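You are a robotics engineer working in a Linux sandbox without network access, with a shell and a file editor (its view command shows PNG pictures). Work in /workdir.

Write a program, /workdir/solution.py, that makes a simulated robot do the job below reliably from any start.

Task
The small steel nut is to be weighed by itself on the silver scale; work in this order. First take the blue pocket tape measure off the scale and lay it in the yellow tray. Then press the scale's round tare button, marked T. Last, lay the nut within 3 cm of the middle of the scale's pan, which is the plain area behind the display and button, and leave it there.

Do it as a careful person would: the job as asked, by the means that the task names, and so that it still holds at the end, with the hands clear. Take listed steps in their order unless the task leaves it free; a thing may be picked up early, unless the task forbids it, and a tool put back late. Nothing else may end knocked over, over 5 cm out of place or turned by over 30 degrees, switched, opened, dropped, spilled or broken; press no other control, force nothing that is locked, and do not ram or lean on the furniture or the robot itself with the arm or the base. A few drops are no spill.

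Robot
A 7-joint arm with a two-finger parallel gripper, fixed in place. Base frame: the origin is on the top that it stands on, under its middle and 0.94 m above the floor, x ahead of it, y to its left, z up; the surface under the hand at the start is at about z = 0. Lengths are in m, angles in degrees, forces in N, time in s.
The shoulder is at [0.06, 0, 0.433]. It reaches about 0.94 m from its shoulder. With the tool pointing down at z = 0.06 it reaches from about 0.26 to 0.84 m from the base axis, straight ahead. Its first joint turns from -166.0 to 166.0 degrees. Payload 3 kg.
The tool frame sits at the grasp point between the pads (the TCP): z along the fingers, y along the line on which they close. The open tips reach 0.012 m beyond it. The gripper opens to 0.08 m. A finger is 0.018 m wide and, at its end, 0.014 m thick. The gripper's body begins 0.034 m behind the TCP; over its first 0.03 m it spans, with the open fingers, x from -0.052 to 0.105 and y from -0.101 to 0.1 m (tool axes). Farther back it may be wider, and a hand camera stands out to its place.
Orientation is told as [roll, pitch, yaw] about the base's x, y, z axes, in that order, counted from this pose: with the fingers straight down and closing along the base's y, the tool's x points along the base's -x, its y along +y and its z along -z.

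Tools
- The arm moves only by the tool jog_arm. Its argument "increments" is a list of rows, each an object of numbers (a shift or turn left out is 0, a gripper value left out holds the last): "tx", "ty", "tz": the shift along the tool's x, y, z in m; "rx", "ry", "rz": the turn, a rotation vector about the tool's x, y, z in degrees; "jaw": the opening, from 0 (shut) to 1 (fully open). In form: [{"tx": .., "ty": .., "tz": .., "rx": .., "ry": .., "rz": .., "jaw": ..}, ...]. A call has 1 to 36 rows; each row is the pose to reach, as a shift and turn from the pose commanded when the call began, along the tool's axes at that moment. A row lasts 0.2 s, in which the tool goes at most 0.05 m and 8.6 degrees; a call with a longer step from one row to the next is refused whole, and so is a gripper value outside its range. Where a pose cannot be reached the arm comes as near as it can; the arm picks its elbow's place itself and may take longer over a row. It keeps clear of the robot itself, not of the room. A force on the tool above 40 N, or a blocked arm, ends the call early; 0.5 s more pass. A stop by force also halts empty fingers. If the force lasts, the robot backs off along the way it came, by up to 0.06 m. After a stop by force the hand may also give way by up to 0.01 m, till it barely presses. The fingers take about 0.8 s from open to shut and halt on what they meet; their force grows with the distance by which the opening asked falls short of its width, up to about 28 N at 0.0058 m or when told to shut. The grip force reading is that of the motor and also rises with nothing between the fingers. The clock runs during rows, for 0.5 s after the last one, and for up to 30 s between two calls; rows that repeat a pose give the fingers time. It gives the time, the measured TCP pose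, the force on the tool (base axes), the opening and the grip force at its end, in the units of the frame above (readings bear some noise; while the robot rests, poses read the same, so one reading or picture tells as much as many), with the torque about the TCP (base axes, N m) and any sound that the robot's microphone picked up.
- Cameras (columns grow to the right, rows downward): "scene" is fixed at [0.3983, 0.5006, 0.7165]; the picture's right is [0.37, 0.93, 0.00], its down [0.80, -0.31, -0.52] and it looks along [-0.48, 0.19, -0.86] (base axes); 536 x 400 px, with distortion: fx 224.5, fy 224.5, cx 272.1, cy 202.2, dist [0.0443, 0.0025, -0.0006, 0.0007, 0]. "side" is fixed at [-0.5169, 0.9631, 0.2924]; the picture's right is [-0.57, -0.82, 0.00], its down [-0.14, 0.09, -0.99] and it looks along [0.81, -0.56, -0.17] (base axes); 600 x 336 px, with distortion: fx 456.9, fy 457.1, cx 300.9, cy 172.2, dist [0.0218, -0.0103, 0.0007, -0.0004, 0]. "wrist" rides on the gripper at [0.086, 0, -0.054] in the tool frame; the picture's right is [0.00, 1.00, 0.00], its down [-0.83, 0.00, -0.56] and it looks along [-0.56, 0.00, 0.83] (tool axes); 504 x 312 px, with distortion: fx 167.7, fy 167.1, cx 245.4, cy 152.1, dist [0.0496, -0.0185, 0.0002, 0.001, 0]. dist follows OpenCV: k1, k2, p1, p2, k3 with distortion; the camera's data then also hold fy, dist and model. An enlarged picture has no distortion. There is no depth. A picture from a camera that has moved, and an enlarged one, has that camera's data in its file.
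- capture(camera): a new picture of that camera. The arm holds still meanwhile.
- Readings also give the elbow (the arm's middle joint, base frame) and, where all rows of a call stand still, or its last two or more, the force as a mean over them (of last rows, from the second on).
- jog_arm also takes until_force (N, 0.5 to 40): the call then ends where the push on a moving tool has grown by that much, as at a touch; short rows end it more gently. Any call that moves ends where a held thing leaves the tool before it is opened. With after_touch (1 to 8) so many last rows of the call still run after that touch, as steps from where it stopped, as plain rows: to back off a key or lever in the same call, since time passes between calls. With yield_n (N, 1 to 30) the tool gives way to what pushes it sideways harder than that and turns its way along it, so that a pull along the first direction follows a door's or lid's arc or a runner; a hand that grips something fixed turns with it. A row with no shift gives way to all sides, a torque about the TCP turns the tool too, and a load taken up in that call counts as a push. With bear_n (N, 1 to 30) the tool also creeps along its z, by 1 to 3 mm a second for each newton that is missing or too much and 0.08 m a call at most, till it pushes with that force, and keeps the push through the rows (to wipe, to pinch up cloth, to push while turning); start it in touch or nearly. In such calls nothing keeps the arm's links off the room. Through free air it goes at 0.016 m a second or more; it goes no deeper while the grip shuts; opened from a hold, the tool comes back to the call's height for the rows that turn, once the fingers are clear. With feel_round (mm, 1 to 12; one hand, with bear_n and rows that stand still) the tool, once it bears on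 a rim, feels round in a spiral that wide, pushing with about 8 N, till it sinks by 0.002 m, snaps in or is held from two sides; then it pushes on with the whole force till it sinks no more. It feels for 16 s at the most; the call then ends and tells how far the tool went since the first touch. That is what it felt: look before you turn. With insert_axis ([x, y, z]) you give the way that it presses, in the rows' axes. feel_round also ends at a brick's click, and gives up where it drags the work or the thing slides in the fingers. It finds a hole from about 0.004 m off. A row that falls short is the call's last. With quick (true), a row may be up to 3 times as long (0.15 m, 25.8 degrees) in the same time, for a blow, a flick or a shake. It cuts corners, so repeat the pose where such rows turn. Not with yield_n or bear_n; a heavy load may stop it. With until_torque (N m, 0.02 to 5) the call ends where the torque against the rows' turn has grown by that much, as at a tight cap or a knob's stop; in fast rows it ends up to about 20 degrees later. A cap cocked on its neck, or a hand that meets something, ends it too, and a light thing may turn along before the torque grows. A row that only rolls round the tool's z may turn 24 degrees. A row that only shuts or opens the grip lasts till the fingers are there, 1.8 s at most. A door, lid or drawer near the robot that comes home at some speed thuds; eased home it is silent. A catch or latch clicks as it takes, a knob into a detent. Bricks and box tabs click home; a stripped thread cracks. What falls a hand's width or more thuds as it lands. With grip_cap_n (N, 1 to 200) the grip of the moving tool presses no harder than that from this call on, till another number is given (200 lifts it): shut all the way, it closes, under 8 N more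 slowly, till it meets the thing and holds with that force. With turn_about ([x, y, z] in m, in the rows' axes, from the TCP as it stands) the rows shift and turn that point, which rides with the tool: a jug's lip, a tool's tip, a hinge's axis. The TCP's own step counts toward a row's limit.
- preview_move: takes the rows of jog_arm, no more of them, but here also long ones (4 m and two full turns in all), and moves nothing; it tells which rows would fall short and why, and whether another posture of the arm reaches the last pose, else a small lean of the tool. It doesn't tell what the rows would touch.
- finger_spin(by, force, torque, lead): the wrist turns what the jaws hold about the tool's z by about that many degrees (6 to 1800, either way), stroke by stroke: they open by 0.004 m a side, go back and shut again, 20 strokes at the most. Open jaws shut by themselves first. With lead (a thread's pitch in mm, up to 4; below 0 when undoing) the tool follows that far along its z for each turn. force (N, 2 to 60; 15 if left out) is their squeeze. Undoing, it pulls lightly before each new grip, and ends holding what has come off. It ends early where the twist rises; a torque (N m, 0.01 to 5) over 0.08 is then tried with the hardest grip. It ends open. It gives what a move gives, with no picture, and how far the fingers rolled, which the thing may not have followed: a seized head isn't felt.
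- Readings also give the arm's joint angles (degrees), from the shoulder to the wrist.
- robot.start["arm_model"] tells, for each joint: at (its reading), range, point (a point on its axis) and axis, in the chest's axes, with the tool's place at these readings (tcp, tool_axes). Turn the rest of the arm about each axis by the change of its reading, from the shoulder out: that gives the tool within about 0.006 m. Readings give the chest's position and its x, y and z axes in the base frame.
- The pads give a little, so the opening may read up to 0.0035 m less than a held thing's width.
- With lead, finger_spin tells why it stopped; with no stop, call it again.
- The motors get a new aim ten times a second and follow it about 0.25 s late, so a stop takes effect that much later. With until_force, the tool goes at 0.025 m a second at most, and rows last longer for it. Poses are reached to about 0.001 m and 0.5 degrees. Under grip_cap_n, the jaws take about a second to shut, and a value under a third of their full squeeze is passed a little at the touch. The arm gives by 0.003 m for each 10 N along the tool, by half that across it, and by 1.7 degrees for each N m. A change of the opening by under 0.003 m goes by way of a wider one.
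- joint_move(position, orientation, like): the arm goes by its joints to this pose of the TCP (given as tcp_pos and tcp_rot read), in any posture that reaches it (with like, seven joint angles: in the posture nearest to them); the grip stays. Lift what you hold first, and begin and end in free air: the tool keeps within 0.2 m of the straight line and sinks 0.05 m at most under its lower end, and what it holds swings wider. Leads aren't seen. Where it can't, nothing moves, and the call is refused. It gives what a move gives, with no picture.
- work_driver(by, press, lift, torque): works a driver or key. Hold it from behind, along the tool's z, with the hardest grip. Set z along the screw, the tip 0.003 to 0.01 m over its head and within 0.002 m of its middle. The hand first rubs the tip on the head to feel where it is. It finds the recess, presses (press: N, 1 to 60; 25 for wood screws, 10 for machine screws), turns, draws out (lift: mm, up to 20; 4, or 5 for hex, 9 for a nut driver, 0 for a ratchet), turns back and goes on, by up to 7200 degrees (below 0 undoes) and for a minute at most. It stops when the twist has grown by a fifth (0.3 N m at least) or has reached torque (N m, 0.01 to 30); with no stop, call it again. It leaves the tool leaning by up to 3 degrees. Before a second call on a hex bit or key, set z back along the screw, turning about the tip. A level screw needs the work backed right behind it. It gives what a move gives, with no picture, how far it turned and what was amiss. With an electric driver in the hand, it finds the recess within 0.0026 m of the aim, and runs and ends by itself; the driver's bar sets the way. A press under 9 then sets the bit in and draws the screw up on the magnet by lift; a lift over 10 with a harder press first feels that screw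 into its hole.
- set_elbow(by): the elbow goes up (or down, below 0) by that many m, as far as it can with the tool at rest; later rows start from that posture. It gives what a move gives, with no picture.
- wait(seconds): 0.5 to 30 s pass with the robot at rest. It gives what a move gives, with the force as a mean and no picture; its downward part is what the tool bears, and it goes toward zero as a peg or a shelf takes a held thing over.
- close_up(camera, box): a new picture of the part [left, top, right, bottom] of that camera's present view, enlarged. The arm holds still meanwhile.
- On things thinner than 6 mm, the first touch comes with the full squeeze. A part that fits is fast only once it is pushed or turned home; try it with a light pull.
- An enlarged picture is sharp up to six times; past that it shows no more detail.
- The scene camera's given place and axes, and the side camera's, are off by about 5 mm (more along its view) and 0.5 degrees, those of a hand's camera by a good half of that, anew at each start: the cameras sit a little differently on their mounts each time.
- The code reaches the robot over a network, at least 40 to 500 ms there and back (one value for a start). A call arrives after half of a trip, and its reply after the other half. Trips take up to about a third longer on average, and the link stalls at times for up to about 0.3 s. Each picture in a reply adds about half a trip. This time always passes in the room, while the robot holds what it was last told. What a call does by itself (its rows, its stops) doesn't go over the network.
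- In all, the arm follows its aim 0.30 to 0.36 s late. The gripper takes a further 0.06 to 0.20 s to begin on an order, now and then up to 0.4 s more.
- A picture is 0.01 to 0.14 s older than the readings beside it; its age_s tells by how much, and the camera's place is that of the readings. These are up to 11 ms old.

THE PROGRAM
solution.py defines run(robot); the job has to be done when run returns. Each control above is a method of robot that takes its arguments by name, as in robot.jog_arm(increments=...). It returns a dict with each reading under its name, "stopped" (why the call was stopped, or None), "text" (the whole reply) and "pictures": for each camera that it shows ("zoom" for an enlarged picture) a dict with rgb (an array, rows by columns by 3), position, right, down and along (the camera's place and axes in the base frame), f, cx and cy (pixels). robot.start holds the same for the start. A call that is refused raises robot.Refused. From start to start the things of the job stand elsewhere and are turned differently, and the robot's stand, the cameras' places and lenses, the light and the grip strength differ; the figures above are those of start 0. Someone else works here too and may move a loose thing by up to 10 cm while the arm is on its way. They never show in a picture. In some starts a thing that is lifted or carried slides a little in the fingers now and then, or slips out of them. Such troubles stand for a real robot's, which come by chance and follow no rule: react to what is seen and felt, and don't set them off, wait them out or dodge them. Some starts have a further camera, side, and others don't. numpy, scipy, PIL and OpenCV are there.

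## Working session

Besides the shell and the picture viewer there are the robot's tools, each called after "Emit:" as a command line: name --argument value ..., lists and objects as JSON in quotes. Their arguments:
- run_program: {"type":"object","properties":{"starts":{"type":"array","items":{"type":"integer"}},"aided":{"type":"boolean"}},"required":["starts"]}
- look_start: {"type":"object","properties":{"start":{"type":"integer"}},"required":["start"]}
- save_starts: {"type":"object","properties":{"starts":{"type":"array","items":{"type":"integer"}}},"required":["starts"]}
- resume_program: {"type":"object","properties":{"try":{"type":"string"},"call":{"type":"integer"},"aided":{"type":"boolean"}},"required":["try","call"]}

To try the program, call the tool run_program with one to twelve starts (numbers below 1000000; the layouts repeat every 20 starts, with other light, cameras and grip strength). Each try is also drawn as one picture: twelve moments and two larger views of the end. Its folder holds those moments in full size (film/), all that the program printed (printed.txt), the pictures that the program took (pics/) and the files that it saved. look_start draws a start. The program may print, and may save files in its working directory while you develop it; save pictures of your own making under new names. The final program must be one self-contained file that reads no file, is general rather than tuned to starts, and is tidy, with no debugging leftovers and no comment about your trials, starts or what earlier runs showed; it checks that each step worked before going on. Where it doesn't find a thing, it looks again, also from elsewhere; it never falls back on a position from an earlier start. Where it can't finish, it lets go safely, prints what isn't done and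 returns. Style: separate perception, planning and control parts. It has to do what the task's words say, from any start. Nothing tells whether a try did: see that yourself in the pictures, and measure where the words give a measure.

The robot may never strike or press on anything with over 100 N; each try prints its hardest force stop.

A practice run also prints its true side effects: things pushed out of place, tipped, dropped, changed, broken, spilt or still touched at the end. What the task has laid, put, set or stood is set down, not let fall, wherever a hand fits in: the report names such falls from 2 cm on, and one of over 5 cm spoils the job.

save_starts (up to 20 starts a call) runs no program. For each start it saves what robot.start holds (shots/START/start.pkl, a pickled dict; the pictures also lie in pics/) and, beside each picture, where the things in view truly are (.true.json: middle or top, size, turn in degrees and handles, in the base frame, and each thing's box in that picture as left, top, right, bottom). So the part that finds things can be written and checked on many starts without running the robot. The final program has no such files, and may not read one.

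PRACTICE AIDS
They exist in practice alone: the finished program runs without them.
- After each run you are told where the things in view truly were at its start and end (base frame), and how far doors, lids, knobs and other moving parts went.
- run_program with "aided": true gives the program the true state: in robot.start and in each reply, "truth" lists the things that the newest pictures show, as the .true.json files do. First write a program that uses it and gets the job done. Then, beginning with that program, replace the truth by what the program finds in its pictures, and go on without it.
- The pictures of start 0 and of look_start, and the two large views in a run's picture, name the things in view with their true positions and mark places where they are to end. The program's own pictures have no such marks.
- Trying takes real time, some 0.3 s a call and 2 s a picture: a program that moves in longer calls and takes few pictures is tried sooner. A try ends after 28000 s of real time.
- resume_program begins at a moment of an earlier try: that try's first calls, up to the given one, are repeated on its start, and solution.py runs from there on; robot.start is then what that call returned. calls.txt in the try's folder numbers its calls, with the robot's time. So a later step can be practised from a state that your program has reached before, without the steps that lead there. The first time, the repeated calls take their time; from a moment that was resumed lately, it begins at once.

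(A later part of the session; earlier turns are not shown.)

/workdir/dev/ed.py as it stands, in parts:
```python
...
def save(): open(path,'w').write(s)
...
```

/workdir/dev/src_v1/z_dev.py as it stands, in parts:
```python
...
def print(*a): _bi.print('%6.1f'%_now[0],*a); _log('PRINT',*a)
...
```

```bash
cd /workdir && ls runs/039_start4012/pics | grep png | tr '\n' ' '; echo; ls runs/039_start4012/film; cat dev/src/d_ctrl*; cat dev/src/z_dev*; cat dev/build.sh
```

```text
000_scene.png 000_side.png 000_wrist.png 001_scene.png 002_zoom.png 007_wrist.png 008_zoom.png 010_wrist.png 011_zoom.png 012_zoom.png 015_zoom.png 017_zoom.png 020_zoom.png 022_zoom.png 026_zoom.png 028_zoom.png 029_wrist.png 033_zoom.png 035_zoom.png 039_scene.png 041_wrist.png 044_wrist.png 047_wrist.png 051_wrist.png 059_zoom.png 060_wrist.png 063_zoom.png 065_zoom.png 068_zoom.png 071_zoom.png 080_zoom.png 081_zoom.png 084_zoom.png 087_zoom.png 090_zoom.png 093_zoom.png 095_zoom.png 096_wrist.png 097_zoom.png 100_zoom.png 103_zoom.png 105_zoom.png 119_zoom.png 120_wrist.png 121_zoom.png 124_zoom.png 127_zoom.png 129_zoom.png 142_zoom.png 144_zoom.png 147_zoom.png 150_zoom.png 163_zoom.png 164_wrist.png 165_zoom.png 167_zoom.png 170_zoom.png 172_zoom.png 185_zoom.png 186_wrist.png 187_zoom.png 189_zoom.png 192_zoom.png 195_zoom.png 203_wrist.png 209_zoom.png 211_zoom.png 215_zoom.png 216_wrist.png 
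00_0s.png
01_14s.png
02_33s.png
03_50s.png
04_69s.png
05_91s.png
06_114s.png
07_134s.png
08_161s.png
09_189s.png
10_224s.png
11_262s.png

# --------------------------------------------------------------------- control

# Joint angles that lead the forearm out from behind the robot's mast, ending with the hand ahead.
ROUND_THE_MAST = [[48, -50, 65, 116, 39, 78, 78], [89, -54, 45, 119, 33, 108, 75], [102, -54, 29, 104, 33, 120, 38],
                  [108, -58, 7, 95, 29, 123, 6], [94, -56, -5, 97, 17, 107, -16], [78, -32, -3, 110, 9, 82, -16],
                  [60, -5, 0, 125, 0, 60, 10]]


class Mishap(Exception):
    """An attempt went wrong; another one may work."""


class GiveUp(Exception):
    """The job cannot be finished."""


class Arm:
    """Moves the hand through poses given in the base frame, and keeps its latest readings."""

    def __init__(self, robot):
        self.robot = robot
        self.note(robot.start)

    def note(self, reply):
        axes = Rotation.from_euler("xyz", reply["tcp_rot"], degrees=True).as_matrix() @ TOOL_DOWN
        self.pose = Pose(np.array(reply["tcp_pos"], float), axes)
        self.gap = reply["finger_gap"]
        self.joints = reply["joint angles"]
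        self.stopped = reply["stopped"]

    def rows(self, path):
        rows, spin = [], np.zeros(3)
        for pose in path:
            short = Rotation.from_matrix(self.pose.axes.T @ pose.axes).as_rotvec(degrees=True)
            long = short * (1 - 360 / max(np.linalg.norm(short), 1e-6))
            spin = min(short, long, key=lambda way: np.linalg.norm(way - spin))
            values = map(float, np.r_[self.pose.to_local(pose.position), spin])
            rows.append(dict(zip(("tx", "ty", "tz", "rx", "ry", "rz"), values)))
        return rows

    def can_pass(self, waypoints):
        """Whether the arm reaches all along this way, and a little beyond its end."""
        end = waypoints[-1]
        beyond = end.shifted(0.004 * (outward(end.position) - UP))
        rows = self.rows(path_through(self.pose, [*waypoints, beyond], step=0.2, turn_step=45))
        return "fall short" not in self.robot.preview_move(increments=rows)["text"]

    def follow(self, path, **guard):
        """Go along a path; returns False if the robot stopped on the way."""
        most = 34 if abs(hand_yaw(path[-1]) - hand_yaw(self.pose)) < 160 else 20
        for first in range(0, len(path), most):
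            rows = self.rows(path[first:first + most])
            self.note(self.robot.jog_arm(increments=rows + rows[-1:] * 2, **guard))
            if self.stopped:
                return False
        return True

    def move(self, waypoints, step=0.04, tolerance=0.012):
        """Go through free air, and make sure of having arrived."""
        if not self.follow(path_through(self.pose, waypoints, step)):
            raise Mishap(f"a move was {self.stopped}")
        if np.linalg.norm(self.pose.position - waypoints[-1].position) > tolerance:
            raise Mishap("the arm did not get where it was sent")

    def rise(self, height):
        if self.pose.position[2] < height - 0.002:
            self.follow(straight_path(self.pose, self.pose.at_height(height), 0.02))

    def lower(self, target, beyond, force):
        """Go down to a pose and up to beyond past it, slowly near it; returns whether something was touched."""
        near = target.shifted(0.006 * UP)
        path = straight_path(self.pose, near, 0.0025) + straight_path(near, target.shifted(-beyond * UP), 0.001)
        return not self.follow(path, until_force=force)

    def ease_off(self):
        """Rise from a touch by very little, till the reading shows that the hand has come free."""
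        touched_at = self.pose.position[2]
        for _ in range(3):
            if self.pose.position[2] < touched_at + 0.0005:
                self.move([self.pose.shifted(0.001 * UP)])

    def press(self, force):
        """Bear down with a force for two seconds; returns whether a click was heard."""
        reply = self.robot.jog_arm(increments=[{"tz": 0.0}] * 10, bear_n=force)
        self.note(reply)
        return "click" in str(reply.get("heard"))

    def set_gap(self, gap):
        self.note(self.robot.jog_arm(increments=[{"jaw": min(1.0, gap / JAW_SPAN)}]))

    def pose_at(self, joints):
        """The hand's pose at these joint angles."""
        model = self.robot.start["arm_model"]
        moved = Pose(np.zeros(3), np.eye(3))
        for point, axis, at, angle in zip(model["point"], model["axis"], model["at"], joints):
            spin = Rotation.from_rotvec(np.array(axis) * (angle - at), degrees=True).as_matrix()
            moved = Pose(moved.to_base(point - spin @ point), moved.axes @ spin)
        return Pose(moved.to_base(model["tcp"]) + self.robot.start["chest position"],
                    moved.axes @ np.transpose(model["tool_axes"]))

    def swing(self, pose, joints):
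        """Go by the joints to a pose, in the posture nearest to these angles; returns whether that was possible."""
        angles = Rotation.from_matrix(pose.axes @ TOOL_DOWN).as_euler("xyz", degrees=True)
        try:
            self.note(self.robot.joint_move(position=pose.position.tolist(), orientation=angles.tolist(),
                                            like=[float(angle) for angle in joints]))
        except self.robot.Refused:
            return False
        return not self.stopped

    def unfold(self, pose):
        """Go to a high pose with the elbow up and the wrist near its middle, from whatever posture."""
        facing = azimuth(pose.position)
        upright = [facing, 0, 0, 120, 0, 60, facing - hand_yaw(pose)]
        self.rise(pose.position[2])
        if self.swing(pose, upright):
            return
        leaning_back = self.joints[1] < -25
        for joints in ROUND_THE_MAST if leaning_back else ROUND_THE_MAST[-1:]:
            self.swing(self.pose_at(joints), joints)
        if not self.swing(pose, upright):
            raise GiveUp("the arm finds no way into a working posture")


class Cameras:
    """Takes pictures; those of the hand camera are corrected by the error of its mount."""

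    def __init__(self, robot, arm):
        self.robot, self.arm = robot, arm
        self.first_pose = arm.pose
        self.mount_error = np.zeros(3)

    def view_of(self, camera, reply):
        correction = self.arm.pose.axes @ self.mount_error if camera == "wrist" else 0.0
        return View(next(iter(reply["pictures"].values())), correction)

    def look(self, camera):
        return self.view_of(camera, self.robot.capture(camera=camera))

    def look_closely(self, camera, point, span):
        """An enlarged picture that shows at least span round a point."""
        whole = View(self.robot.start["pictures"][camera])
        if camera == "wrist":
            point = self.first_pose.to_base(self.arm.pose.to_local(point))
        share = max(whole.pixels_for(span, point) / whole.size[1], 1 / 6)
        if share > 0.9:
            return self.look(camera)
        half = whole.size * share / 2
        middle = np.clip(whole.to_pixels(point), half, whole.size - half)
        box = [int(round(edge)) for edge in np.r_[middle - half, middle + half]]
        return self.view_of(camera, self.robot.close_up(camera=camera, box=box))



# ---- development trailer (not part of the final program)
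import pickle as _pk, time as _time, traceback as _tb, builtins as _bi
_run=run
_LOG=open('log.txt','w'); _T={}; _REC=[]; _now=[0]
def _log(*a): _bi.print('%6.1f'%_now[0],*a,file=_LOG,flush=True)
def print(*a): _bi.print('%6.1f'%_now[0],*a); _log('PRINT',*a)
np.set_printoptions(precision=4,suppress=True,linewidth=200)
class _Spy:
    def __init__(s,r): s.r=r; s.start=r.start; s.Refused=r.Refused; s.n=0; s.pics=0; s.pv=0
    def __getattr__(s,name):
        def call(**k):
            s.n+=1
            try: r=getattr(s.r,name)(**k)
            except s.r.Refused as e: _log(s.n,name,'REFUSED',e); raise
            for t in r.get('truth') or []: _T[t['name']]=t
            if 'time_s' in r: _now[0]=r['time_s']
            if 'tcp_pos' in r:
                rows=k.get('increments',[])
                _log(s.n,name,len(rows),{a:b for a,b in k.items() if a not in('increments','like','position','orientation')},rows[0] if len(rows)==1 else '',r['tcp_pos'],r['tcp_rot'],'F',r.get('mean force',r['contact_force']),'gap',r['finger_gap'],r['stopped'] or '','SHORT' if 'out of reach' in r['text'] else '', [l for l in r['text'].split('\n') if 'sound' in l or 'heard' in l] or '')
                if 'bear_n' in k: _log(r['text'].replace('\n',' | '))
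            elif name=='preview_move': s.pv+=1; _log(s.n,name,r['text'][:130].replace('\n',' '))
            else:
                s.pics+=1; _REC.append((s.n,name,k,list(r['pictures'].values())[0],dict(_T))); _log(s.n,name,k)
            return r
        return call
_TN={'measure_tape':('pocket tape measure','centre',180),'measure_tray':('yellow to test tray','top',90),'measure_scale':('parts scale pan','top',360),'measure_nut':('nut','centre',60)}
def _wrap(fn):
    f=globals()[fn]
    def g(*a,**k):
        r=f(*a,**k)
        if fn in _TN and r is not None:
            n,key,per=_TN[fn]; t=_T.get(n); p=r.to_base(PAN_MIDDLE) if fn=='measure_scale' else r.position
            _log('     ',fn,p,'yaw %.1f tilt %.1f'%(r.yaw,r.tilt),*(('err',(Pose.level(t[key],t['yaw']).to_local(p)*1000).round(1),round(wrap(r.yaw-t['yaw'],per),1),'truetilt',t.get('tilt')) if t else ()))
        else: _log('     ',fn,r)
        return r
    globals()[fn]=g
for _n in list(_TN)+['mount_error','display_glyphs','measure_sag']: _wrap(_n)
def run(robot):
    t0=_time.time(); spy=_Spy(robot)
    for t in robot.start.get('truth') or []: _T[t['name']]=t
    try: _run(spy)
    except Exception: _log(_tb.format_exc()); raise
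    finally:
        _pk.dump(_REC,open('rec.pkl','wb')); print('calls',spy.n,'pics',spy.pics,'previews',spy.pv,'real %.0f cpu %.0f'%(_time.time()-t0,_time.process_time()))
#!/bin/bash
cd /workdir/dev/src
cat a_head.py b_perc.py c_plan.py d_ctrl.py e_job.py > ../final.py
if [ "$1" = final ]; then cp ../final.py /workdir/solution.py
elif [ "$1" = stress ]; then cat ../final.py z_dev.py z_stress.py > /workdir/solution.py
else cat ../final.py z_dev.py > /workdir/solution.py; fi
python -m py_compile /workdir/solution.py && wc -l ../final.py; rm -rf /workdir/__pycache__
```

```bash
cd /workdir && cat dev/src/c_plan*
```

```text
# -------------------------------------------------------------------- planning

WRIST_MIDDLE, WRIST_PLAY = 45.0, 150.0  # the hand's yaw, counted from its azimuth, stays within middle ± play
EASY_REACH = 0.77  # up to here the hand can point straight down
LEANS = (0, 8, 16, 24)  # leaning the fingers outward reaches farther
LEAN_OVER_TRAY = 8
TRAVEL_HEIGHT, LOOKOUT_HEIGHT = 0.125, 0.36
TAPE_RELEASE_GAP, NUT_GAP = 0.076, 0.034


def hand(position, yaw, lean=0.0):
    """A pose with the fingers down; they and the hand camera look along the yaw, and lean that way."""
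    return Pose(np.array(position, float), turn("z", yaw) @ turn("y", -lean) @ TOOL_DOWN)


def wrist_turn(pose):
    """How far from the middle of its range the wrist is turned in this pose."""
    return wrap(pose.yaw + 180 - azimuth(pose.position) - WRIST_MIDDLE)


def hand_yaw(pose):
    """The hand's yaw, counted so that going from one yaw to another stays within the wrist's range."""
    return azimuth(pose.position) + WRIST_MIDDLE + wrist_turn(pose)


def outward(point):
    return turn("z", azimuth(point))[:, 0]


def at_radius(point, low, high):
    """The point moved toward or away from the shoulder, if need be, to a distance within these bounds."""
    radius = apart(point, SHOULDER)
    return point + outward(point) * (np.clip(radius, low, high) - radius)


def straight_path(start, end, step, turn_step=8.0):
    """Hand poses from after start up to end, at most step and turn_step apart."""
    yaws = np.array([hand_yaw(start), hand_yaw(end)])
    leans = np.array([Rotation.from_matrix(turn("z", -yaw) @ pose.axes @ TOOL_DOWN).as_rotvec(degrees=True)
                      for yaw, pose in zip(yaws, (start, end))])
    swing = np.hypot(yaws[1] - yaws[0], np.linalg.norm(leans[1] - leans[0]))
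    count = int(np.ceil(max(np.linalg.norm(end.position - start.position) / step, swing / turn_step, 1)))
    path = []
    for share in np.arange(1, count + 1) / count:
        mix = np.array([1 - share, share])
        lean = Rotation.from_rotvec(mix @ leans, degrees=True).as_matrix()
        path.append(Pose(mix @ [start.position, end.position], turn("z", mix @ yaws) @ lean @ TOOL_DOWN))
    return path


def path_through(start, waypoints, step, turn_step=8.0):
    legs = zip([start, *waypoints], waypoints)
    return [pose for a, b in legs for pose in straight_path(a, b, step, turn_step)]


def route(start, end, height=TRAVEL_HEIGHT):
    """Waypoints for the empty hand: up, across and down; straight there if it is a small correction."""
    if apart(start.position, end.position) < 0.03 and abs(hand_yaw(start) - hand_yaw(end)) < 10:
        return [end]
    height = max(height, start.position[2], end.position[2])
    return [start.at_height(height), end.at_height(height), end]


def lookout(place, swing=0.0, gaze=0.0):
    """A high pose near the robot from which the hand camera overlooks a place."""
    stand = at_radius(at_height(place, LOOKOUT_HEIGHT) - 0.2 * outward(place), 0.36, 0.5)
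    stand[:2] = SHOULDER + turn("z", swing)[:2, :2] @ (stand[:2] - SHOULDER)
    return hand(stand, azimuth(stand) + gaze)


def scale_block(scale):
    return Block(Pose(scale.to_base(SCALE_MIDDLE), scale.axes), SCALE_SIZE / 2, SCALE_TOP)


def button_block(scale):
    """The space round the tare button, which the fingers keep out of unless they are to press it."""
    return Block(Pose(scale.to_base(BUTTON_MIDDLE), scale.axes), np.full(2, BUTTON_RADIUS), SCALE_TOP + 0.006)


def tray_floor(tray):
    return Block(tray, np.full(2, TRAY_INSIDE / 2), TRAY_FLOOR)


def tray_walls(tray):
    sides = [Pose.level(tray.position, tray.yaw + quarter) for quarter in (0, 90, 180, 270)]
    half = np.array([(TRAY_SIDE - TRAY_INSIDE) / 4, TRAY_SIDE / 2])
    return [Block(side.shifted(side.axes[:, 0] * (TRAY_SIDE + TRAY_INSIDE) / 4), half, TRAY_RIM) for side in sides]


def tape_block(tape):
    return Block(Pose.level(tape.position, tape.yaw), TAPE_WITH_HOOK / 2, tape.to_base(TAPE_CASE)[:, 2].max())


def finger_points(gap):
    """Points on both fingers, which thicken toward the hand, in the tool frame."""
    points = []
    for z, x, side, share in product((FINGER_TIP, 0.0, -0.015, -0.03), (-0.5, 0, 0.5), (-1, 1), (0, 0.33, 0.67, 1)):
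        thickness = FINGER_THICKNESS + 0.3 * (FINGER_TIP - z)
        points.append([x * FINGER_WIDTH, side * (gap / 2 + share * thickness), z])
    return np.array(points)


PALM_POINTS = np.array([*product(np.linspace(-0.052, 0.04, 5), np.linspace(-0.1, 0.1, 11), [-0.034]),
                        *product(np.linspace(0.05, 0.105, 5), np.linspace(-0.03, 0.03, 5), [-0.034])])


def hand_clearance(pose, gap, blocks, floor):
    """The hand's distance from blocks and from the floor it works on, which only the fingers may near."""
    palm, fingers = pose.to_base(PALM_POINTS), pose.to_base(finger_points(gap))
    return min([palm[:, 2].min() - floor]
               + [block.clearance(np.vstack([palm, fingers])) for block in blocks if block.top > floor + 0.005])


def on_tip(point, yaw, lean):
    """The hand's pose with the lowest part of its fingertips at a point."""
    pose = hand(point, yaw, lean)
    return pose.shifted(-pose.axes @ [np.sign(lean) * FINGER_WIDTH / 4, 0, FINGER_TIP])


def leans_for(point, yaw):
    """The leans worth trying: none nearby, and outward ones far from the shoulder."""
    if apart(point, SHOULDER) < EASY_REACH - 0.02:
        return [0]
    return [lean * np.sign(np.cos(np.radians(yaw - azimuth(point)))) for lean in LEANS]


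def ranked(options):
    """The poses of (pose, clearance, cost) options that the wrist allows, roomy and cheap ones first."""
    scored = [(cost + 1000 * max(0.0, 0.006 - room), pose) for pose, room, cost in options
              if room > -0.001 and abs(wrist_turn(pose)) < WRIST_PLAY]
    return [pose for _, pose in sorted(scored, key=lambda entry: entry[0])]


def untried_first(poses, tried):
    """The poses, with those last that are like ones tried in vain."""
    def alike(a, b):
        return apart(a.position, b.position) < 0.015 and abs(wrap(a.yaw - b.yaw, 180)) < 20

    return sorted(poses, key=lambda pose: sum(alike(pose, other) for other in tried))


def tape_grasps(tape, floor, blocks):
    """Hand poses that take the tape measure: by its two plain sides if possible, by its faces if it stands."""
    if tape.tilt < 55:
        facing, quarters, rises = tape.yaw, (0, 90, 180, 270), (0.003, 0.01)
    else:
        facing, quarters, rises = heading(tape.axes[:, 2]) + 90, (0, 180), (0.024,)
    options = []
    for quarter, shift, rise in product(quarters, (0, -0.008, 0.008), rises):
        yaw = facing + quarter
        point = tape.position + turn("z", yaw) @ [shift, 0, rise]
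        for lean in leans_for(point, yaw):
            pose = hand(point, yaw, lean)
            cost = (3 * (quarter % 180 > 0) + abs(wrap(yaw - azimuth(point))) / 180
                    + 50 * abs(shift) + 100 * rise + abs(lean) / 8)
            options.append((pose, hand_clearance(pose, JAW_SPAN, blocks, floor), cost))
    return ranked(options)


def push_off_prop(tape, blocks):
    """Where the shut fingers begin and end the push that slides the tape measure off what props it up."""
    downhill = turn("z", heading(tape.axes[:, 2] * tape.axes[2, 2]))[:, 0]
    ends = [tape.position - far * downhill for far in (0.07, 0.012)]
    height = highest_between(*ends, blocks) + 0.007
    return [on_tip(at_height(end, height), azimuth(end), 0) for end in ends]


def nut_grasps(nut, floor, blocks):
    """Hand poses that take the nut, the fingertips on what it lies on: by two flats, or else along a wall."""
    yaws = [nut.yaw + sixth for sixth in range(0, 360, 60)]
    yaws += [block.pose.yaw + quarter for block in blocks if 0 < block.beside(nut.position) < 0.03
             for quarter in range(0, 360, 90)]
    options = []
    for yaw, shift in product(yaws, (0, -0.003, 0.003, -0.006, 0.006)):
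        point = at_height(nut.position, floor) + turn("z", yaw) @ [shift, 0, 0]
        for lean in leans_for(point, yaw):
            pose = on_tip(point, yaw, lean)
            cost = (abs(wrap(yaw - nut.yaw, 60)) / 10 + abs(wrap(yaw - azimuth(point))) / 90
                    + 400 * abs(shift) + abs(lean) / 8)
            options.append((pose, hand_clearance(pose, NUT_GAP, blocks, floor), cost))
    return ranked(options)


def button_touches(scale):
    """Hand poses in which the shut fingertips just touch the tare button."""
    button, yaw = scale.to_base(BUTTON_MIDDLE), azimuth(scale.position)
    return [on_tip(button, yaw, lean) for lean in leans_for(button, yaw)]


@dataclass
class Hold:
    """A thing in the fingers: the hand's pose and the thing's at one moment, and its lowest point then."""
    name: str
    hand: Pose
    thing: Pose
    bottom: float

    def placing(self, foot, swing):
        """The hand's pose, turned by swing, that sets the thing's bottom down with its middle over foot."""
        spin = turn("z", swing)
        offset = self.hand.position - at_height(self.thing.position, self.bottom)
        return Pose(foot + spin @ offset, spin @ self.hand.axes)

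    def carried(self, pose):
        """The thing's pose when the hand is at this one."""
        axes = pose.axes @ self.hand.axes.T @ self.thing.axes
        return Pose(pose.to_base(self.hand.to_local(self.thing.position)), axes)

    def height_for(self, bottom):
        """The hand's height when the thing's lowest point is at this one."""
        return self.hand.position[2] + bottom - self.bottom

    def sagged(self, depth):
        return replace(self, thing=self.thing.shifted(-depth * UP), bottom=self.bottom - depth)


def righted(hold):
    """A hold on the tape measure with the hand tipped back, if need be, to a lean that clears the tray's rim."""
    lean = -np.degrees(np.arcsin(hold.hand.axes[2, 0]))
    pose = hand(hold.hand.position, hand_yaw(hold.hand), np.clip(lean, -LEAN_OVER_TRAY, LEAN_OVER_TRAY))
    tape = hold.carried(pose)
    return Hold(hold.name, pose, tape, tape.to_base(TAPE_CASE)[:, 2].min())


def tape_placings(hold, tray, present):
    """Hand poses that set the held tape measure on the tray's floor, clear of the walls."""
    walls = tray_walls(tray)
    outline = rounded_rectangle(TAPE_WITH_HOOK, 0.005, 0.0)
    away = heading(outward(tray.position))
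    shifts = [np.zeros(3)] + [turn("z", away + side)[:, 0] * far for far in (0.014, 0.026) for side in (0, -40, 40)]
    options = []
    for shift, swing in product(shifts, range(-180, 180, 20)):
        pose = hold.placing(at_height(tray.position, TRAY_FLOOR) + shift, present.yaw - hold.hand.yaw + swing)
        case = hold.carried(pose).to_base(outline)
        room = min(hand_clearance(pose, TAPE_RELEASE_GAP, walls, TRAY_FLOOR), *(wall.clearance(case) for wall in walls))
        if room > 0.004:
            options.append((pose, room, abs(hand_yaw(pose) - hand_yaw(present)) / 100 + 60 * np.linalg.norm(shift)))
    return ranked(options)


def drawn_clear(hold, blocks):
    """The hand's pose with the held nut drawn out from under the edge of any block beside it."""
    def merit(shift):
        rooms = [block.beside(hold.thing.position + shift) for block in blocks if block.top > hold.bottom + 0.005]
        return min([NUT_CORNERS, *rooms]) - 0.1 * np.linalg.norm(shift)

    return hold.hand.shifted(max([np.zeros(3), *ring(16, 0.006), *ring(16, 0.012)], key=merit) + 0.001 * UP)


def nut_placings(hold, scale):
    """Hand poses that set the held nut on the middle of the pan, or a little short of it if that is far off."""
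    middle = scale.to_base(PAN_MIDDLE)
    swing = azimuth(middle) - hand_yaw(hold.hand)
    swings = (swing + 180, swing) if hold.hand.axes[2, 0] > 0.05 else (swing,)
    return [hold.placing(middle - outward(middle) * short, turned) for short in (0, 0.006, 0.012) for turned in swings]


def carry_route(start, end, height):
    """Waypoints at one height to above the end; any turning is over by half way."""
    halfway = Pose(at_height((start.position + end.position) / 2, height), end.axes)
    turning = [halfway] if abs(hand_yaw(start) - hand_yaw(end)) > 30 else []
    return [start.at_height(height), *turning, end.at_height(height)]


def short_of_tray(path, tray):
    """The poses of a path at which the held tape measure is still clear of the tray's walls."""
    return [pose for pose in path if tray_floor(tray).beside(pose.position) > TAPE_SIZE[0]]


def highest_between(start, end, blocks):
    """The top of the highest block that the fingers pass on a straight way."""
    way = np.linspace(start, end, 30)
    return max([block.top for block in blocks if block.beside(way).min() < 0.04], default=0.0)
```

```bash
cd /workdir && python - <<'E'
from PIL import Image, ImageDraw
d='runs/039_start4012/pics/'
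names=['095_zoom','096_wrist','105_zoom','119_zoom','120_wrist','129_zoom','142_zoom','150_zoom','163_zoom','164_wrist','172_zoom','185_zoom','186_wrist','195_zoom','203_wrist','211_zoom']
W,H=380,236
im=Image.new('RGB',(W*4,H*4))
for i,n in enumerate(names):
    p=Image.open(d+n+'.png').convert('RGB').resize((W,H))
    ImageDraw.Draw(p).text((4,4),n,fill=(255,0,0))
    im.paste(p,(i%4*W,i//4*H))
im.save('dev/m4012.png')
E
dev/build.sh
```

```text
1364 ../final.py
```

View /workdir/dev/m4012.png

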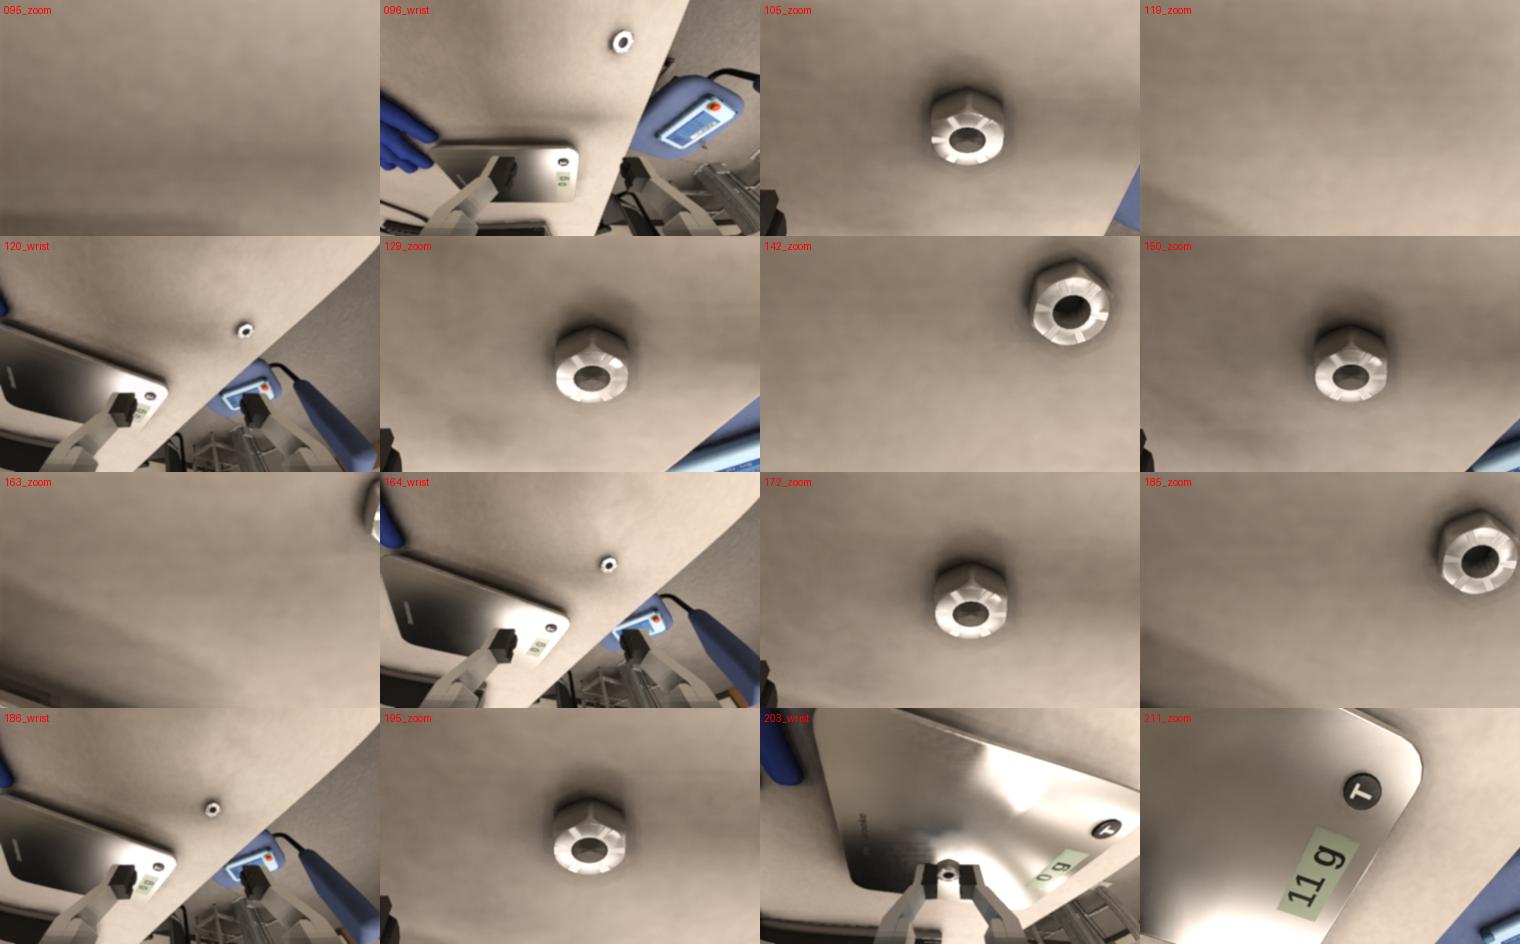

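Emit:
run_program --starts '[4012]' --aided true

```text
start 4012: the program ran to its end; ended at 162 s after 114 calls; force stops 0; side effects: none; picture: runs/040_start4012/film.png
truly, at the start (base frame, m): pocket tape measure middle [0.405, 0.608, 0.034], turned -135.0 degrees; yellow to test tray top [0.073, 0.349, 0.002], turned 161.0 degrees; parts scale tare button middle [0.296, 0.644, 0.019], slid to -0.0 (shut 0.0, open 0.002); nut middle [0.233, 0.587, 0.004], turned -135.0 degrees; parts scale pan top [0.408, 0.61, 0.018], turned -135.0 degrees; paper towel roll middle [0.445, 0.169, 0.105], turned -135.0 degrees; work glove middle [0.414, 0.395, 0.011]; long cardboard box middle [0.612, 0.103, 0.068], turned -143.0 degrees; laptop lead middle [0.628, 0.286, 0.005]; right monitor screen middle [0.776, 0.057, 0.402], turned to 2.9 degrees (shut -4.0, open 14.0)
truly, at the end (base frame, m): pocket tape measure middle [0.069, 0.345, 0.02], turned -135.0 degrees; yellow to test tray top [0.073, 0.349, 0.002], turned 161.0 degrees; parts scale tare button middle [0.296, 0.644, 0.019], slid to -0.0 (shut 0.0, open 0.002); nut middle [0.413, 0.61, 0.022], turned -121.0 degrees; parts scale pan top [0.408, 0.61, 0.018], turned -135.0 degrees; yellow tray middle [0.073, 0.349, 0.018], turned 161.0 degrees; work glove middle [0.414, 0.395, 0.011]; paper towel roll middle [0.445, 0.169, 0.105], turned -135.0 degrees
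truly, parts that move: parts scale tare button slides from 0 (shut) to 2 (open) mm: -0 at the start, -0 to 2 on the way, -0 at the end; right monitor screen turns from -4 (shut) to 14 (open) degrees: 2.9 at the start, 2.9 to 2.9 on the way, 2.9 at the end; laptop lid turns from 0 (shut) to 125 (open) degrees: 96 at the start, 96 to 96 on the way, 96 at the end
 155.0 Done: the tape measure is in the tray, the scale is tared, and the nut lies on its pan.
 161.4 calls 114 pics 45 previews 8 real 245 cpu 10
```

```bash
cd /workdir && grep -n -A14 "'until_force': 3" runs/040_start4012/log.txt | cut -c1-200 | sed -n 17,40p; cat > solution.py <<'E'
def run(robot):
    s = robot.start
    for k in ("time_s", "tcp_pos", "tcp_rot", "contact_force", "finger_gap", "gripper_force", "stopped", "heard"):
        print(k, s.get(k))
    print([l for l in s["text"].split("\n") if "stop" in l or "left" in l or "sound" in l])
E
```

```text
138: 129.5 93 jog_arm 20 {'until_force': 3}  [0.2641, 0.5262, 0.0124] [0.0, -0.1, 42.8] F [-0.4, 0.5, 0.2] gap 0.0337 stopped in row 18: the force on the tool changed by as much as was asked; the comm
139- 131.0 94 jog_arm 3 {}  [0.2642, 0.5262, 0.0135] [-0.1, -0.1, 42.9] F [-0.01, -0.21, -0.16] gap 0.0339   
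140- 132.2 95 jog_arm 1 {} {'jaw': 0.0} [0.2642, 0.5262, 0.0134] [-0.1, -0.1, 42.9] F [-0.12, 0.22, 0.22] gap 0.0161   
141- 132.2 96 preview_move every row is in reach
142- 137.3 97 jog_arm 20 {}  [0.4105, 0.6101, 0.0424] [-0.3, -0.1, 60.2] F [0.3, 0.24, -0.02] gap 0.0161   
143- 137.3 98 capture {'camera': 'wrist'}
144- 137.3       measure_scale [0.416  0.6259 0.018 ] yaw -125.7 tilt 0.0 err [-16.9  -5.6   0. ] 9.3 truetilt None
145- 137.3       measure_tray None
146: 140.8 99 jog_arm 19 {'until_force': 3}  [0.4132, 0.6111, 0.0314] [0.1, 0.1, 60.1] F [-0.6, 0.4, 0.7] gap 0.0161 stopped in row 12: the force on the tool changed by as much as was asked; the comma
147- 142.1 100 jog_arm 1 {} {'jaw': 0.42500000000000004} [0.4125, 0.6101, 0.0313] [0.1, 0.1, 60.1] F [0.08, 0.03, 0.03] gap 0.0338   
148- 144.3 101 jog_arm 7 {}  [0.4121, 0.6105, 0.1265] [0.1, 0.1, 60.1] F [-0.4, -0.1, 0.21] gap 0.0338   
149- 145.8 102 jog_arm 1 {} {'jaw': 1.0} [0.4121, 0.6104, 0.1264] [0.1, 0.1, 60.1] F [-0.07, 0.29, -0.07] gap 0.08   
150- 147.2 103 jog_arm 3 {}  [0.4112, 0.6108, 0.1077] [0.1, 0.1, 60.1] F [0.25, 0.27, -0.18] gap 0.08   
151- 147.2 104 close_up {'camera': 'wrist', 'box': [194, 112, 293, 174]}
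152- 147.2       measure_nut [0.4138 0.6104 0.022 ] yaw 2.3 tilt 0.0 err [-0.8  0.5 -0. ] 3.3 truetilt 0
153- 149.9 105 jog_arm 7 {}  [0.3143, 0.6581, 0.126] [0.0, -0.3, 68.8] F [-0.24, 0.19, -0.15] gap 0.08   
154- 149.9 106 close_up {'camera': 'wrist', 'box': [156, 77, 336, 189]}
155- 149.9       measure_scale [0.4091 0.6079 0.018 ] yaw -134.9 tilt 0.0 err [ 0.7  2.3 -0. ] 0.1 truetilt None
156- 151.3 107 jog_arm 1 {} {'jaw': 1.0} [0.3143, 0.6581, 0.1261] [0.0, -0.3, 68.8] F [0.06, 0.03, -0.18] gap 0.08   
157- 155.0 108 jog_arm 14 {}  [0.0734, 0.3482, 0.1206] [-0.2, 0.1, 87.5] F [-0.32, -0.03, -0.14] gap 0.08   
158- 155.0 109 close_up {'camera': 'wrist', 'box': [152, 78, 336, 192]}
159- 155.0       measure_tape [0.0741 0.3477 0.019 ] yaw 47.5 tilt 0.0 err [-5.5  1.7 -1. ] 2.5 truetilt 0
160- 155.0 110 capture {'camera': 'wrist'}
```

Emit:
resume_program --try "runs/039_start4012" --call 92

```text
start 4012: the program ran to its end; ended at 128 s after 0 calls; force stops 0; side effects: nut is still touched; picture: runs/041_start4012/film.png
truly, at the start (base frame, m): pocket tape measure middle [0.405, 0.608, 0.034], turned -135.0 degrees; yellow to test tray top [0.073, 0.349, 0.002], turned 161.0 degrees; parts scale tare button middle [0.296, 0.644, 0.019], slid to -0.0 (shut 0.0, open 0.002); nut middle [0.233, 0.587, 0.004], turned -135.0 degrees; parts scale pan top [0.408, 0.61, 0.018], turned -135.0 degrees; paper towel roll middle [0.445, 0.169, 0.105], turned -135.0 degrees; work glove middle [0.414, 0.395, 0.011]; long cardboard box middle [0.612, 0.103, 0.068], turned -143.0 degrees; laptop lead middle [0.628, 0.286, 0.005]; right monitor screen middle [0.776, 0.057, 0.402], turned to 2.9 degrees (shut -4.0, open 14.0)
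truly, at the end (base frame, m): pocket tape measure middle [0.069, 0.345, 0.02], turned -135.0 degrees; yellow to test tray top [0.073, 0.349, 0.002], turned 161.0 degrees; parts scale tare button middle [0.296, 0.644, 0.019], slid to -0.0 (shut 0.0, open 0.002); nut middle [0.147, 0.571, 0.004], turned -129.0 degrees; parts scale pan top [0.408, 0.61, 0.018], turned -135.0 degrees; yellow tray middle [0.073, 0.349, 0.018], turned 161.0 degrees; parts scale middle [0.396, 0.623, 0.009], turned -135.0 degrees; work glove middle [0.414, 0.395, 0.011]
truly, parts that move: parts scale tare button slides from 0 (shut) to 2 (open) mm: -0 at the start, -0 to 2 on the way, -0 at the end; right monitor screen turns from -4 (shut) to 14 (open) degrees: 2.9 at the start, 2.9 to 2.9 on the way, 2.9 at the end; laptop lid turns from 0 (shut) to 125 (open) degrees: 96 at the start, 96 to 96 on the way, 96 at the end
time_s 127.5
tcp_pos [0.1473, 0.5715, 0.0135]
tcp_rot [-0.1, 0.0, 51.6]
contact_force [0.1, -0.3, 0.4]
finger_gap 0.0157
gripper_force 21.2
stopped None
heard None
[]
```

Emit:
resume_program --try "runs/039_start4012" --call 94

```text
start 4012: the program ran to its end; ended at 134 s after 0 calls; force stops 0; side effects: nut is still touched; picture: runs/042_start4012/film.png
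truly, at the start (base frame, m): pocket tape measure middle [0.405, 0.608, 0.034], turned -135.0 degrees; yellow to test tray top [0.073, 0.349, 0.002], turned 161.0 degrees; parts scale tare button middle [0.296, 0.644, 0.019], slid to -0.0 (shut 0.0, open 0.002); nut middle [0.233, 0.587, 0.004], turned -135.0 degrees; parts scale pan top [0.408, 0.61, 0.018], turned -135.0 degrees; paper towel roll middle [0.445, 0.169, 0.105], turned -135.0 degrees; work glove middle [0.414, 0.395, 0.011]; long cardboard box middle [0.612, 0.103, 0.068], turned -143.0 degrees; laptop lead middle [0.628, 0.286, 0.005]; right monitor screen middle [0.776, 0.057, 0.402], turned to 2.9 degrees (shut -4.0, open 14.0)
truly, at the end (base frame, m): pocket tape measure middle [0.069, 0.345, 0.02], turned -135.0 degrees; yellow to test tray top [0.073, 0.349, 0.002], turned 161.0 degrees; parts scale tare button middle [0.296, 0.644, 0.019], slid to -0.0 (shut 0.0, open 0.002); nut middle [0.411, 0.609, 0.039], turned -120.0 degrees; parts scale pan top [0.408, 0.61, 0.018], turned -135.0 degrees; parts scale middle [0.396, 0.623, 0.009], turned -135.0 degrees; work glove middle [0.414, 0.395, 0.011]; laptop lid middle [0.674, 0.687, 0.159], turned to 96.0 degrees (shut 0.0, open 125.0); laptop lead middle [0.628, 0.286, 0.005]; laptop middle [0.771, 0.806, 0.01], turned 141.0 degrees; yellow tray middle [0.073, 0.349, 0.018], turned 161.0 degrees; paper towel roll middle [0.445, 0.169, 0.105], turned -135.0 degrees
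truly, parts that move: parts scale tare button slides from 0 (shut) to 2 (open) mm: -0 at the start, -0 to -0 on the way, -0 at the end; right monitor screen turns from -4 (shut) to 14 (open) degrees: 2.9 at the start, 2.9 to 2.9 on the way, 2.9 at the end; laptop lid turns from 0 (shut) to 125 (open) degrees: 96 at the start, 96 to 96 on the way, 96 at the end
time_s 134.1
tcp_pos [0.4114, 0.61, 0.048]
tcp_rot [-0.1, 0.0, 60.0]
contact_force [0.1, -0.3, 0.1]
finger_gap 0.0157
gripper_force 21.2
stopped None
heard None
[]
```

```bash
cd /workdir && cat > solution.py <<'E'
def run(robot):
    def show(tag, r):
        print(tag, r["tcp_pos"], "gap", r["finger_gap"], "grip", r["gripper_force"], r["stopped"])
    show("start", robot.start)
    show("lift", robot.jog_arm(increments=[{"tz": -0.012}, {"tz": -0.024}, {"tz": -0.036}, {"tz": -0.036}]))
    for axis, far in (("tx", 0.04), ("ty", 0.04), ("tz", -0.04)):
        rows = [{axis: far}, {axis: far}, {axis: 0.0}, {axis: 0.0}] * 4
        show("shake " + axis, robot.jog_arm(increments=rows, quick=True))
    show("wait", robot.wait(seconds=5))
    robot.capture(camera="wrist")
E
```

```text
(no output)
```

Emit:
resume_program --try "runs/039_start4012" --call 92

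```text
start 4012: the program ran to its end; ended at 144 s after 6 calls; force stops 0; side effects: nut was let fall 3 cm into its place; picture: runs/043_start4012/film.png
truly, at the start (base frame, m): pocket tape measure middle [0.405, 0.608, 0.034], turned -135.0 degrees; yellow to test tray top [0.073, 0.349, 0.002], turned 161.0 degrees; parts scale tare button middle [0.296, 0.644, 0.019], slid to -0.0 (shut 0.0, open 0.002); nut middle [0.233, 0.587, 0.004], turned -135.0 degrees; parts scale pan top [0.408, 0.61, 0.018], turned -135.0 degrees; paper towel roll middle [0.445, 0.169, 0.105], turned -135.0 degrees; work glove middle [0.414, 0.395, 0.011]; long cardboard box middle [0.612, 0.103, 0.068], turned -143.0 degrees; laptop lead middle [0.628, 0.286, 0.005]; right monitor screen middle [0.776, 0.057, 0.402], turned to 2.9 degrees (shut -4.0, open 14.0)
truly, at the end (base frame, m): pocket tape measure middle [0.069, 0.345, 0.02], turned -135.0 degrees; yellow to test tray top [0.073, 0.349, 0.002], turned 161.0 degrees; parts scale tare button middle [0.296, 0.644, 0.019], slid to -0.0 (shut 0.0, open 0.002); nut middle [0.143, 0.562, 0.008], turned -169.0 degrees; parts scale pan top [0.408, 0.61, 0.018], turned -135.0 degrees; yellow tray middle [0.073, 0.349, 0.018], turned 161.0 degrees; parts scale middle [0.396, 0.623, 0.009], turned -135.0 degrees; work glove middle [0.414, 0.395, 0.011]
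truly, parts that move: parts scale tare button slides from 0 (shut) to 2 (open) mm: -0 at the start, -0 to -0 on the way, -0 at the end; right monitor screen turns from -4 (shut) to 14 (open) degrees: 2.9 at the start, 2.9 to 2.9 on the way, 2.9 at the end
start [0.1473, 0.5715, 0.0135] gap 0.0157 grip 21.2 None
lift [0.1472, 0.5717, 0.0501] gap 0.0109 grip 0.2 None
shake tx [0.1321, 0.5556, 0.0502] gap 0.0 grip 16.8 stopped in row 3: the held thing left the tool; the commanded pose is now the measured one
shake ty [0.1327, 0.5542, 0.0517] gap 0.0 grip 16.9 None
shake tz [0.1339, 0.5559, 0.0504] gap 0.0 grip 16.1 None
wait [0.1341, 0.5558, 0.0505] gap 0.0 grip 16.3 None
```

```bash
cd /workdir && dev/build.sh final && md5sum solution.py && ls runs/043_start4012/pics && cat dev/src/a_head.py && grep -n "^def \|^class " dev/src/b_perc.py && cat dev/src/z_stress.py && ls dev
```

```text
1364 ../final.py
a8f11e5cfc69d4b35af7b8fdf857337e  solution.py
120_wrist.json
120_wrist.png
"""Weigh the nut: tape measure into the tray, press tare, nut onto the pan.

Lengths are in m, angles in degrees, forces in N, places in the base frame.
The parts: known shapes, geometry, perception, planning, control, and the job.
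"""
from contextlib import suppress
from dataclasses import dataclass, replace
from functools import cached_property
from itertools import chain, product

import cv2
import numpy as np
from scipy.optimize import least_squares
from scipy.spatial.transform import Rotation

# ---------------------------------------------------------------- known shapes

TAPE_SIZE = np.array([0.0655, 0.0655, 0.030])  # the case; lock and hook are on an x face
TAPE_WITH_HOOK = np.array([0.0815, 0.0655])  # the room it needs, whichever x face that is
TAPE_ROUNDING = 0.012
LABEL_RADIUS = 0.0257

TRAY_SIDE, TRAY_INSIDE, TRAY_RIM, TRAY_FLOOR = 0.157, 0.148, 0.035, 0.004

# The scale's frame lies in the middle of its display, x toward the button, y toward the pan.
SCALE_SIZE, SCALE_TOP = np.array([0.17, 0.22]), 0.018
SCALE_MIDDLE = np.array([0.0, 0.087, 0.0])
PAN_MIDDLE = np.array([0.0, 0.105, 0.0])
DISPLAY_SIZE = np.array([0.060, 0.024])
BUTTON_MIDDLE = np.array([0.055, 0.001, 0.003])
BUTTON_RADIUS = 0.009

NUT_CORNERS, NUT_FLATS, NUT_HEIGHT, NUT_BORE = 0.0185, 0.016, 0.008, 0.0087
NUT_SIZE = np.array([NUT_CORNERS, NUT_FLATS, NUT_HEIGHT])

JAW_SPAN = 0.08
FINGER_TIP, FINGER_WIDTH, FINGER_THICKNESS = 0.012, 0.018, 0.014
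SHOULDER = np.array([0.06, 0.0])
REACH = (0.18, 0.92)  # things are looked for at these distances from the shoulder's axis

UP = np.array([0.0, 0.0, 1.0])
TOOL_DOWN = np.diag([-1.0, 1.0, -1.0])


# -------------------------------------------------------------------- geometry

def turn(axis, angle):
    return Rotation.from_euler(axis, angle, degrees=True).as_matrix()


def wrap(angle, period=360.0):
    return (angle + period / 2) % period - period / 2


def heading(vector):
    return np.degrees(np.arctan2(vector[1], vector[0]))


def azimuth(point):
    return heading(point[:2] - SHOULDER)


def apart(a, b):
    """The level distance between two points."""
    return float(np.hypot(a[0] - b[0], a[1] - b[1]))


def at_height(point, z):
    return np.array([point[0], point[1], z])


def ring(count, radius=1.0, z=0.0):
    angles = np.arange(count) * 2 * np.pi / count
    return np.c_[radius * np.cos(angles), radius * np.sin(angles), np.full(count, z)]


def rounded_rectangle(size, rounding, z):
    """Points on the corners of a level rectangle."""
    corners = np.array(list(product((-1, 1), (-1, 1), (0,)))) * [size[0] / 2 - rounding, size[1] / 2 - rounding, 0]
    return (corners[:, None] + ring(16, rounding, z)).reshape(-1, 3)


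def rounded_box(size, rounding):
    """Points on the corners of a box about its middle."""
    layers = []
    for side, slope in product((-1, 1), np.radians([0, 22, 45, 68, 90])):
        inset = rounding * (1 - np.cos(slope))
        z = side * (size[2] / 2 - rounding * (1 - np.sin(slope)))
        layers.append(rounded_rectangle(size[:2] - 2 * inset, rounding - inset, z))
    return np.vstack(layers)


@dataclass
class Pose:
    position: np.ndarray
    axes: np.ndarray

    @classmethod
    def level(cls, position, yaw):
        return cls(np.array(position, float), turn("z", yaw))

    @property
    def yaw(self):
        return heading(self.axes[:, 0])

    @property
    def tilt(self):
        return np.degrees(np.arccos(min(1.0, abs(self.axes[2, 2]))))

    def to_base(self, points):
        return self.position + np.asarray(points) @ self.axes.T

    def to_local(self, points):
        return (np.asarray(points) - self.position) @ self.axes

    def shifted(self, shift):
        return Pose(self.position + shift, self.axes)

    def at_height(self, z):
        return Pose(at_height(self.position, z), self.axes)


@dataclass
class Block:
    """Something that stands on the bench: a level box."""
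    pose: Pose
    half: np.ndarray
    top: float

    def beside(self, points):
        """The level distance of points from the block, below zero over it."""
        excess = np.abs(self.pose.to_local(points)[..., :2]) - self.half
        return np.linalg.norm(np.maximum(excess, 0), axis=-1) + np.minimum(excess.max(-1), 0)

    def clearance(self, points):
        return float(np.maximum(self.beside(points), 3 * (points[:, 2] - self.top)).min())
15:class View:
97:class Outline:
124:def patches(mask, bridge=0, least=12):
133:def opened(mask, width):
138:def round_part(mask):
150:def within_reach(point):
154:def fit_pose(parts, guesses, freedoms=3):
179:def turned(place, *yaws):
183:def grid(pose, half, step):
189:def dark_discs(view, pose, half, step, inner, outer):
205:def settled(view, pose, size, floors):
217:def rough_tapes(view):
230:def case_outlines(view, near):
237:def fit_with_label(view, case, near):
248:def labelled_tape(view, near):
257:def measure_tape(view, near, floors):
268:def overturned_tape(view, case, floors):
283:def along_lettering(view, tape):
292:def measure_sag(view, expected):
303:def measure_tray(view, expected=None):
321:def measure_scale(view):
346:def display_glyphs(view, scale):
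353:def nut_likeness(view, hole):
363:def rough_nuts(view, around):
371:def hexagon_turn(view, top):
381:def measure_nut(view, near, floors):
390:def mount_error(hands, views, tapes, floor):
401:def is_propped(tape):
405:def lies_in(tape, tray):

# ---- stress hook (development only): let things go over an edge
_carry=Job.carry; _done=set()
def _stress_carry(self, waypoints):
    arm=self.arm; rng=np.random.default_rng(int(np.asarray(arm.robot.start['pictures']['wrist']['rgb'],int).sum()))
    dt,dn=rng.uniform(-0.012,0.026),rng.uniform(-0.001,0.009)
    kind=self.hold.name
    if kind not in _done:
        if kind==TAPE:
            t=_T['yellow to test tray']; blk=Block(Pose.level(t['top'],t['yaw']),np.full(2,0.077),0.035); d=dt
        else:
            t=_T['parts scale pan']; p=Pose.level(t['top'],t['yaw']); blk=scale_block(Pose(p.to_base(-PAN_MIDDLE),p.axes)); d=dn
        for i,w in enumerate(waypoints):
            for pose in straight_path(([arm.pose]+waypoints)[i],w,0.001):
                if blk.beside(self.hold.carried(pose).position)<d:
                    _done.add(kind); _log('STRESS',kind,d)
                    _carry(self,waypoints[:i]+[pose])
                    arm.set_gap(arm.gap+0.012); arm.rise(0.11); arm.set_gap(0)
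                    self.check_hold()
    _carry(self,waypoints)
Job.carry=_stress_carry
build.sh
cam.py
col.py
collect1.py
e30.py
e31.py
e32.py
e33.py
e34.py
e35.py
e36.py
ed.py
explore1.py
explore2.py
final.py
final_v1.py
final_v2.py
final_v3.py
final_v4.py
kin.py
m4012.png
pt.py
sh2.py
sheet.py
show.py
src
src_v1
t1.py
t10.py
t11.py
t12.py
t13.py
t14.py
t15.py
t16.py
t17.py
t18.py
t19.py
t2.py
t20.py
t21.py
t22.py
t23.py
t24.py
t25.py
t26.py
t27.py
t3.py
t4.py
t5.py
t6.py
t7.py
t8.py
t9.py
unw2.py
unwind.py
v
```

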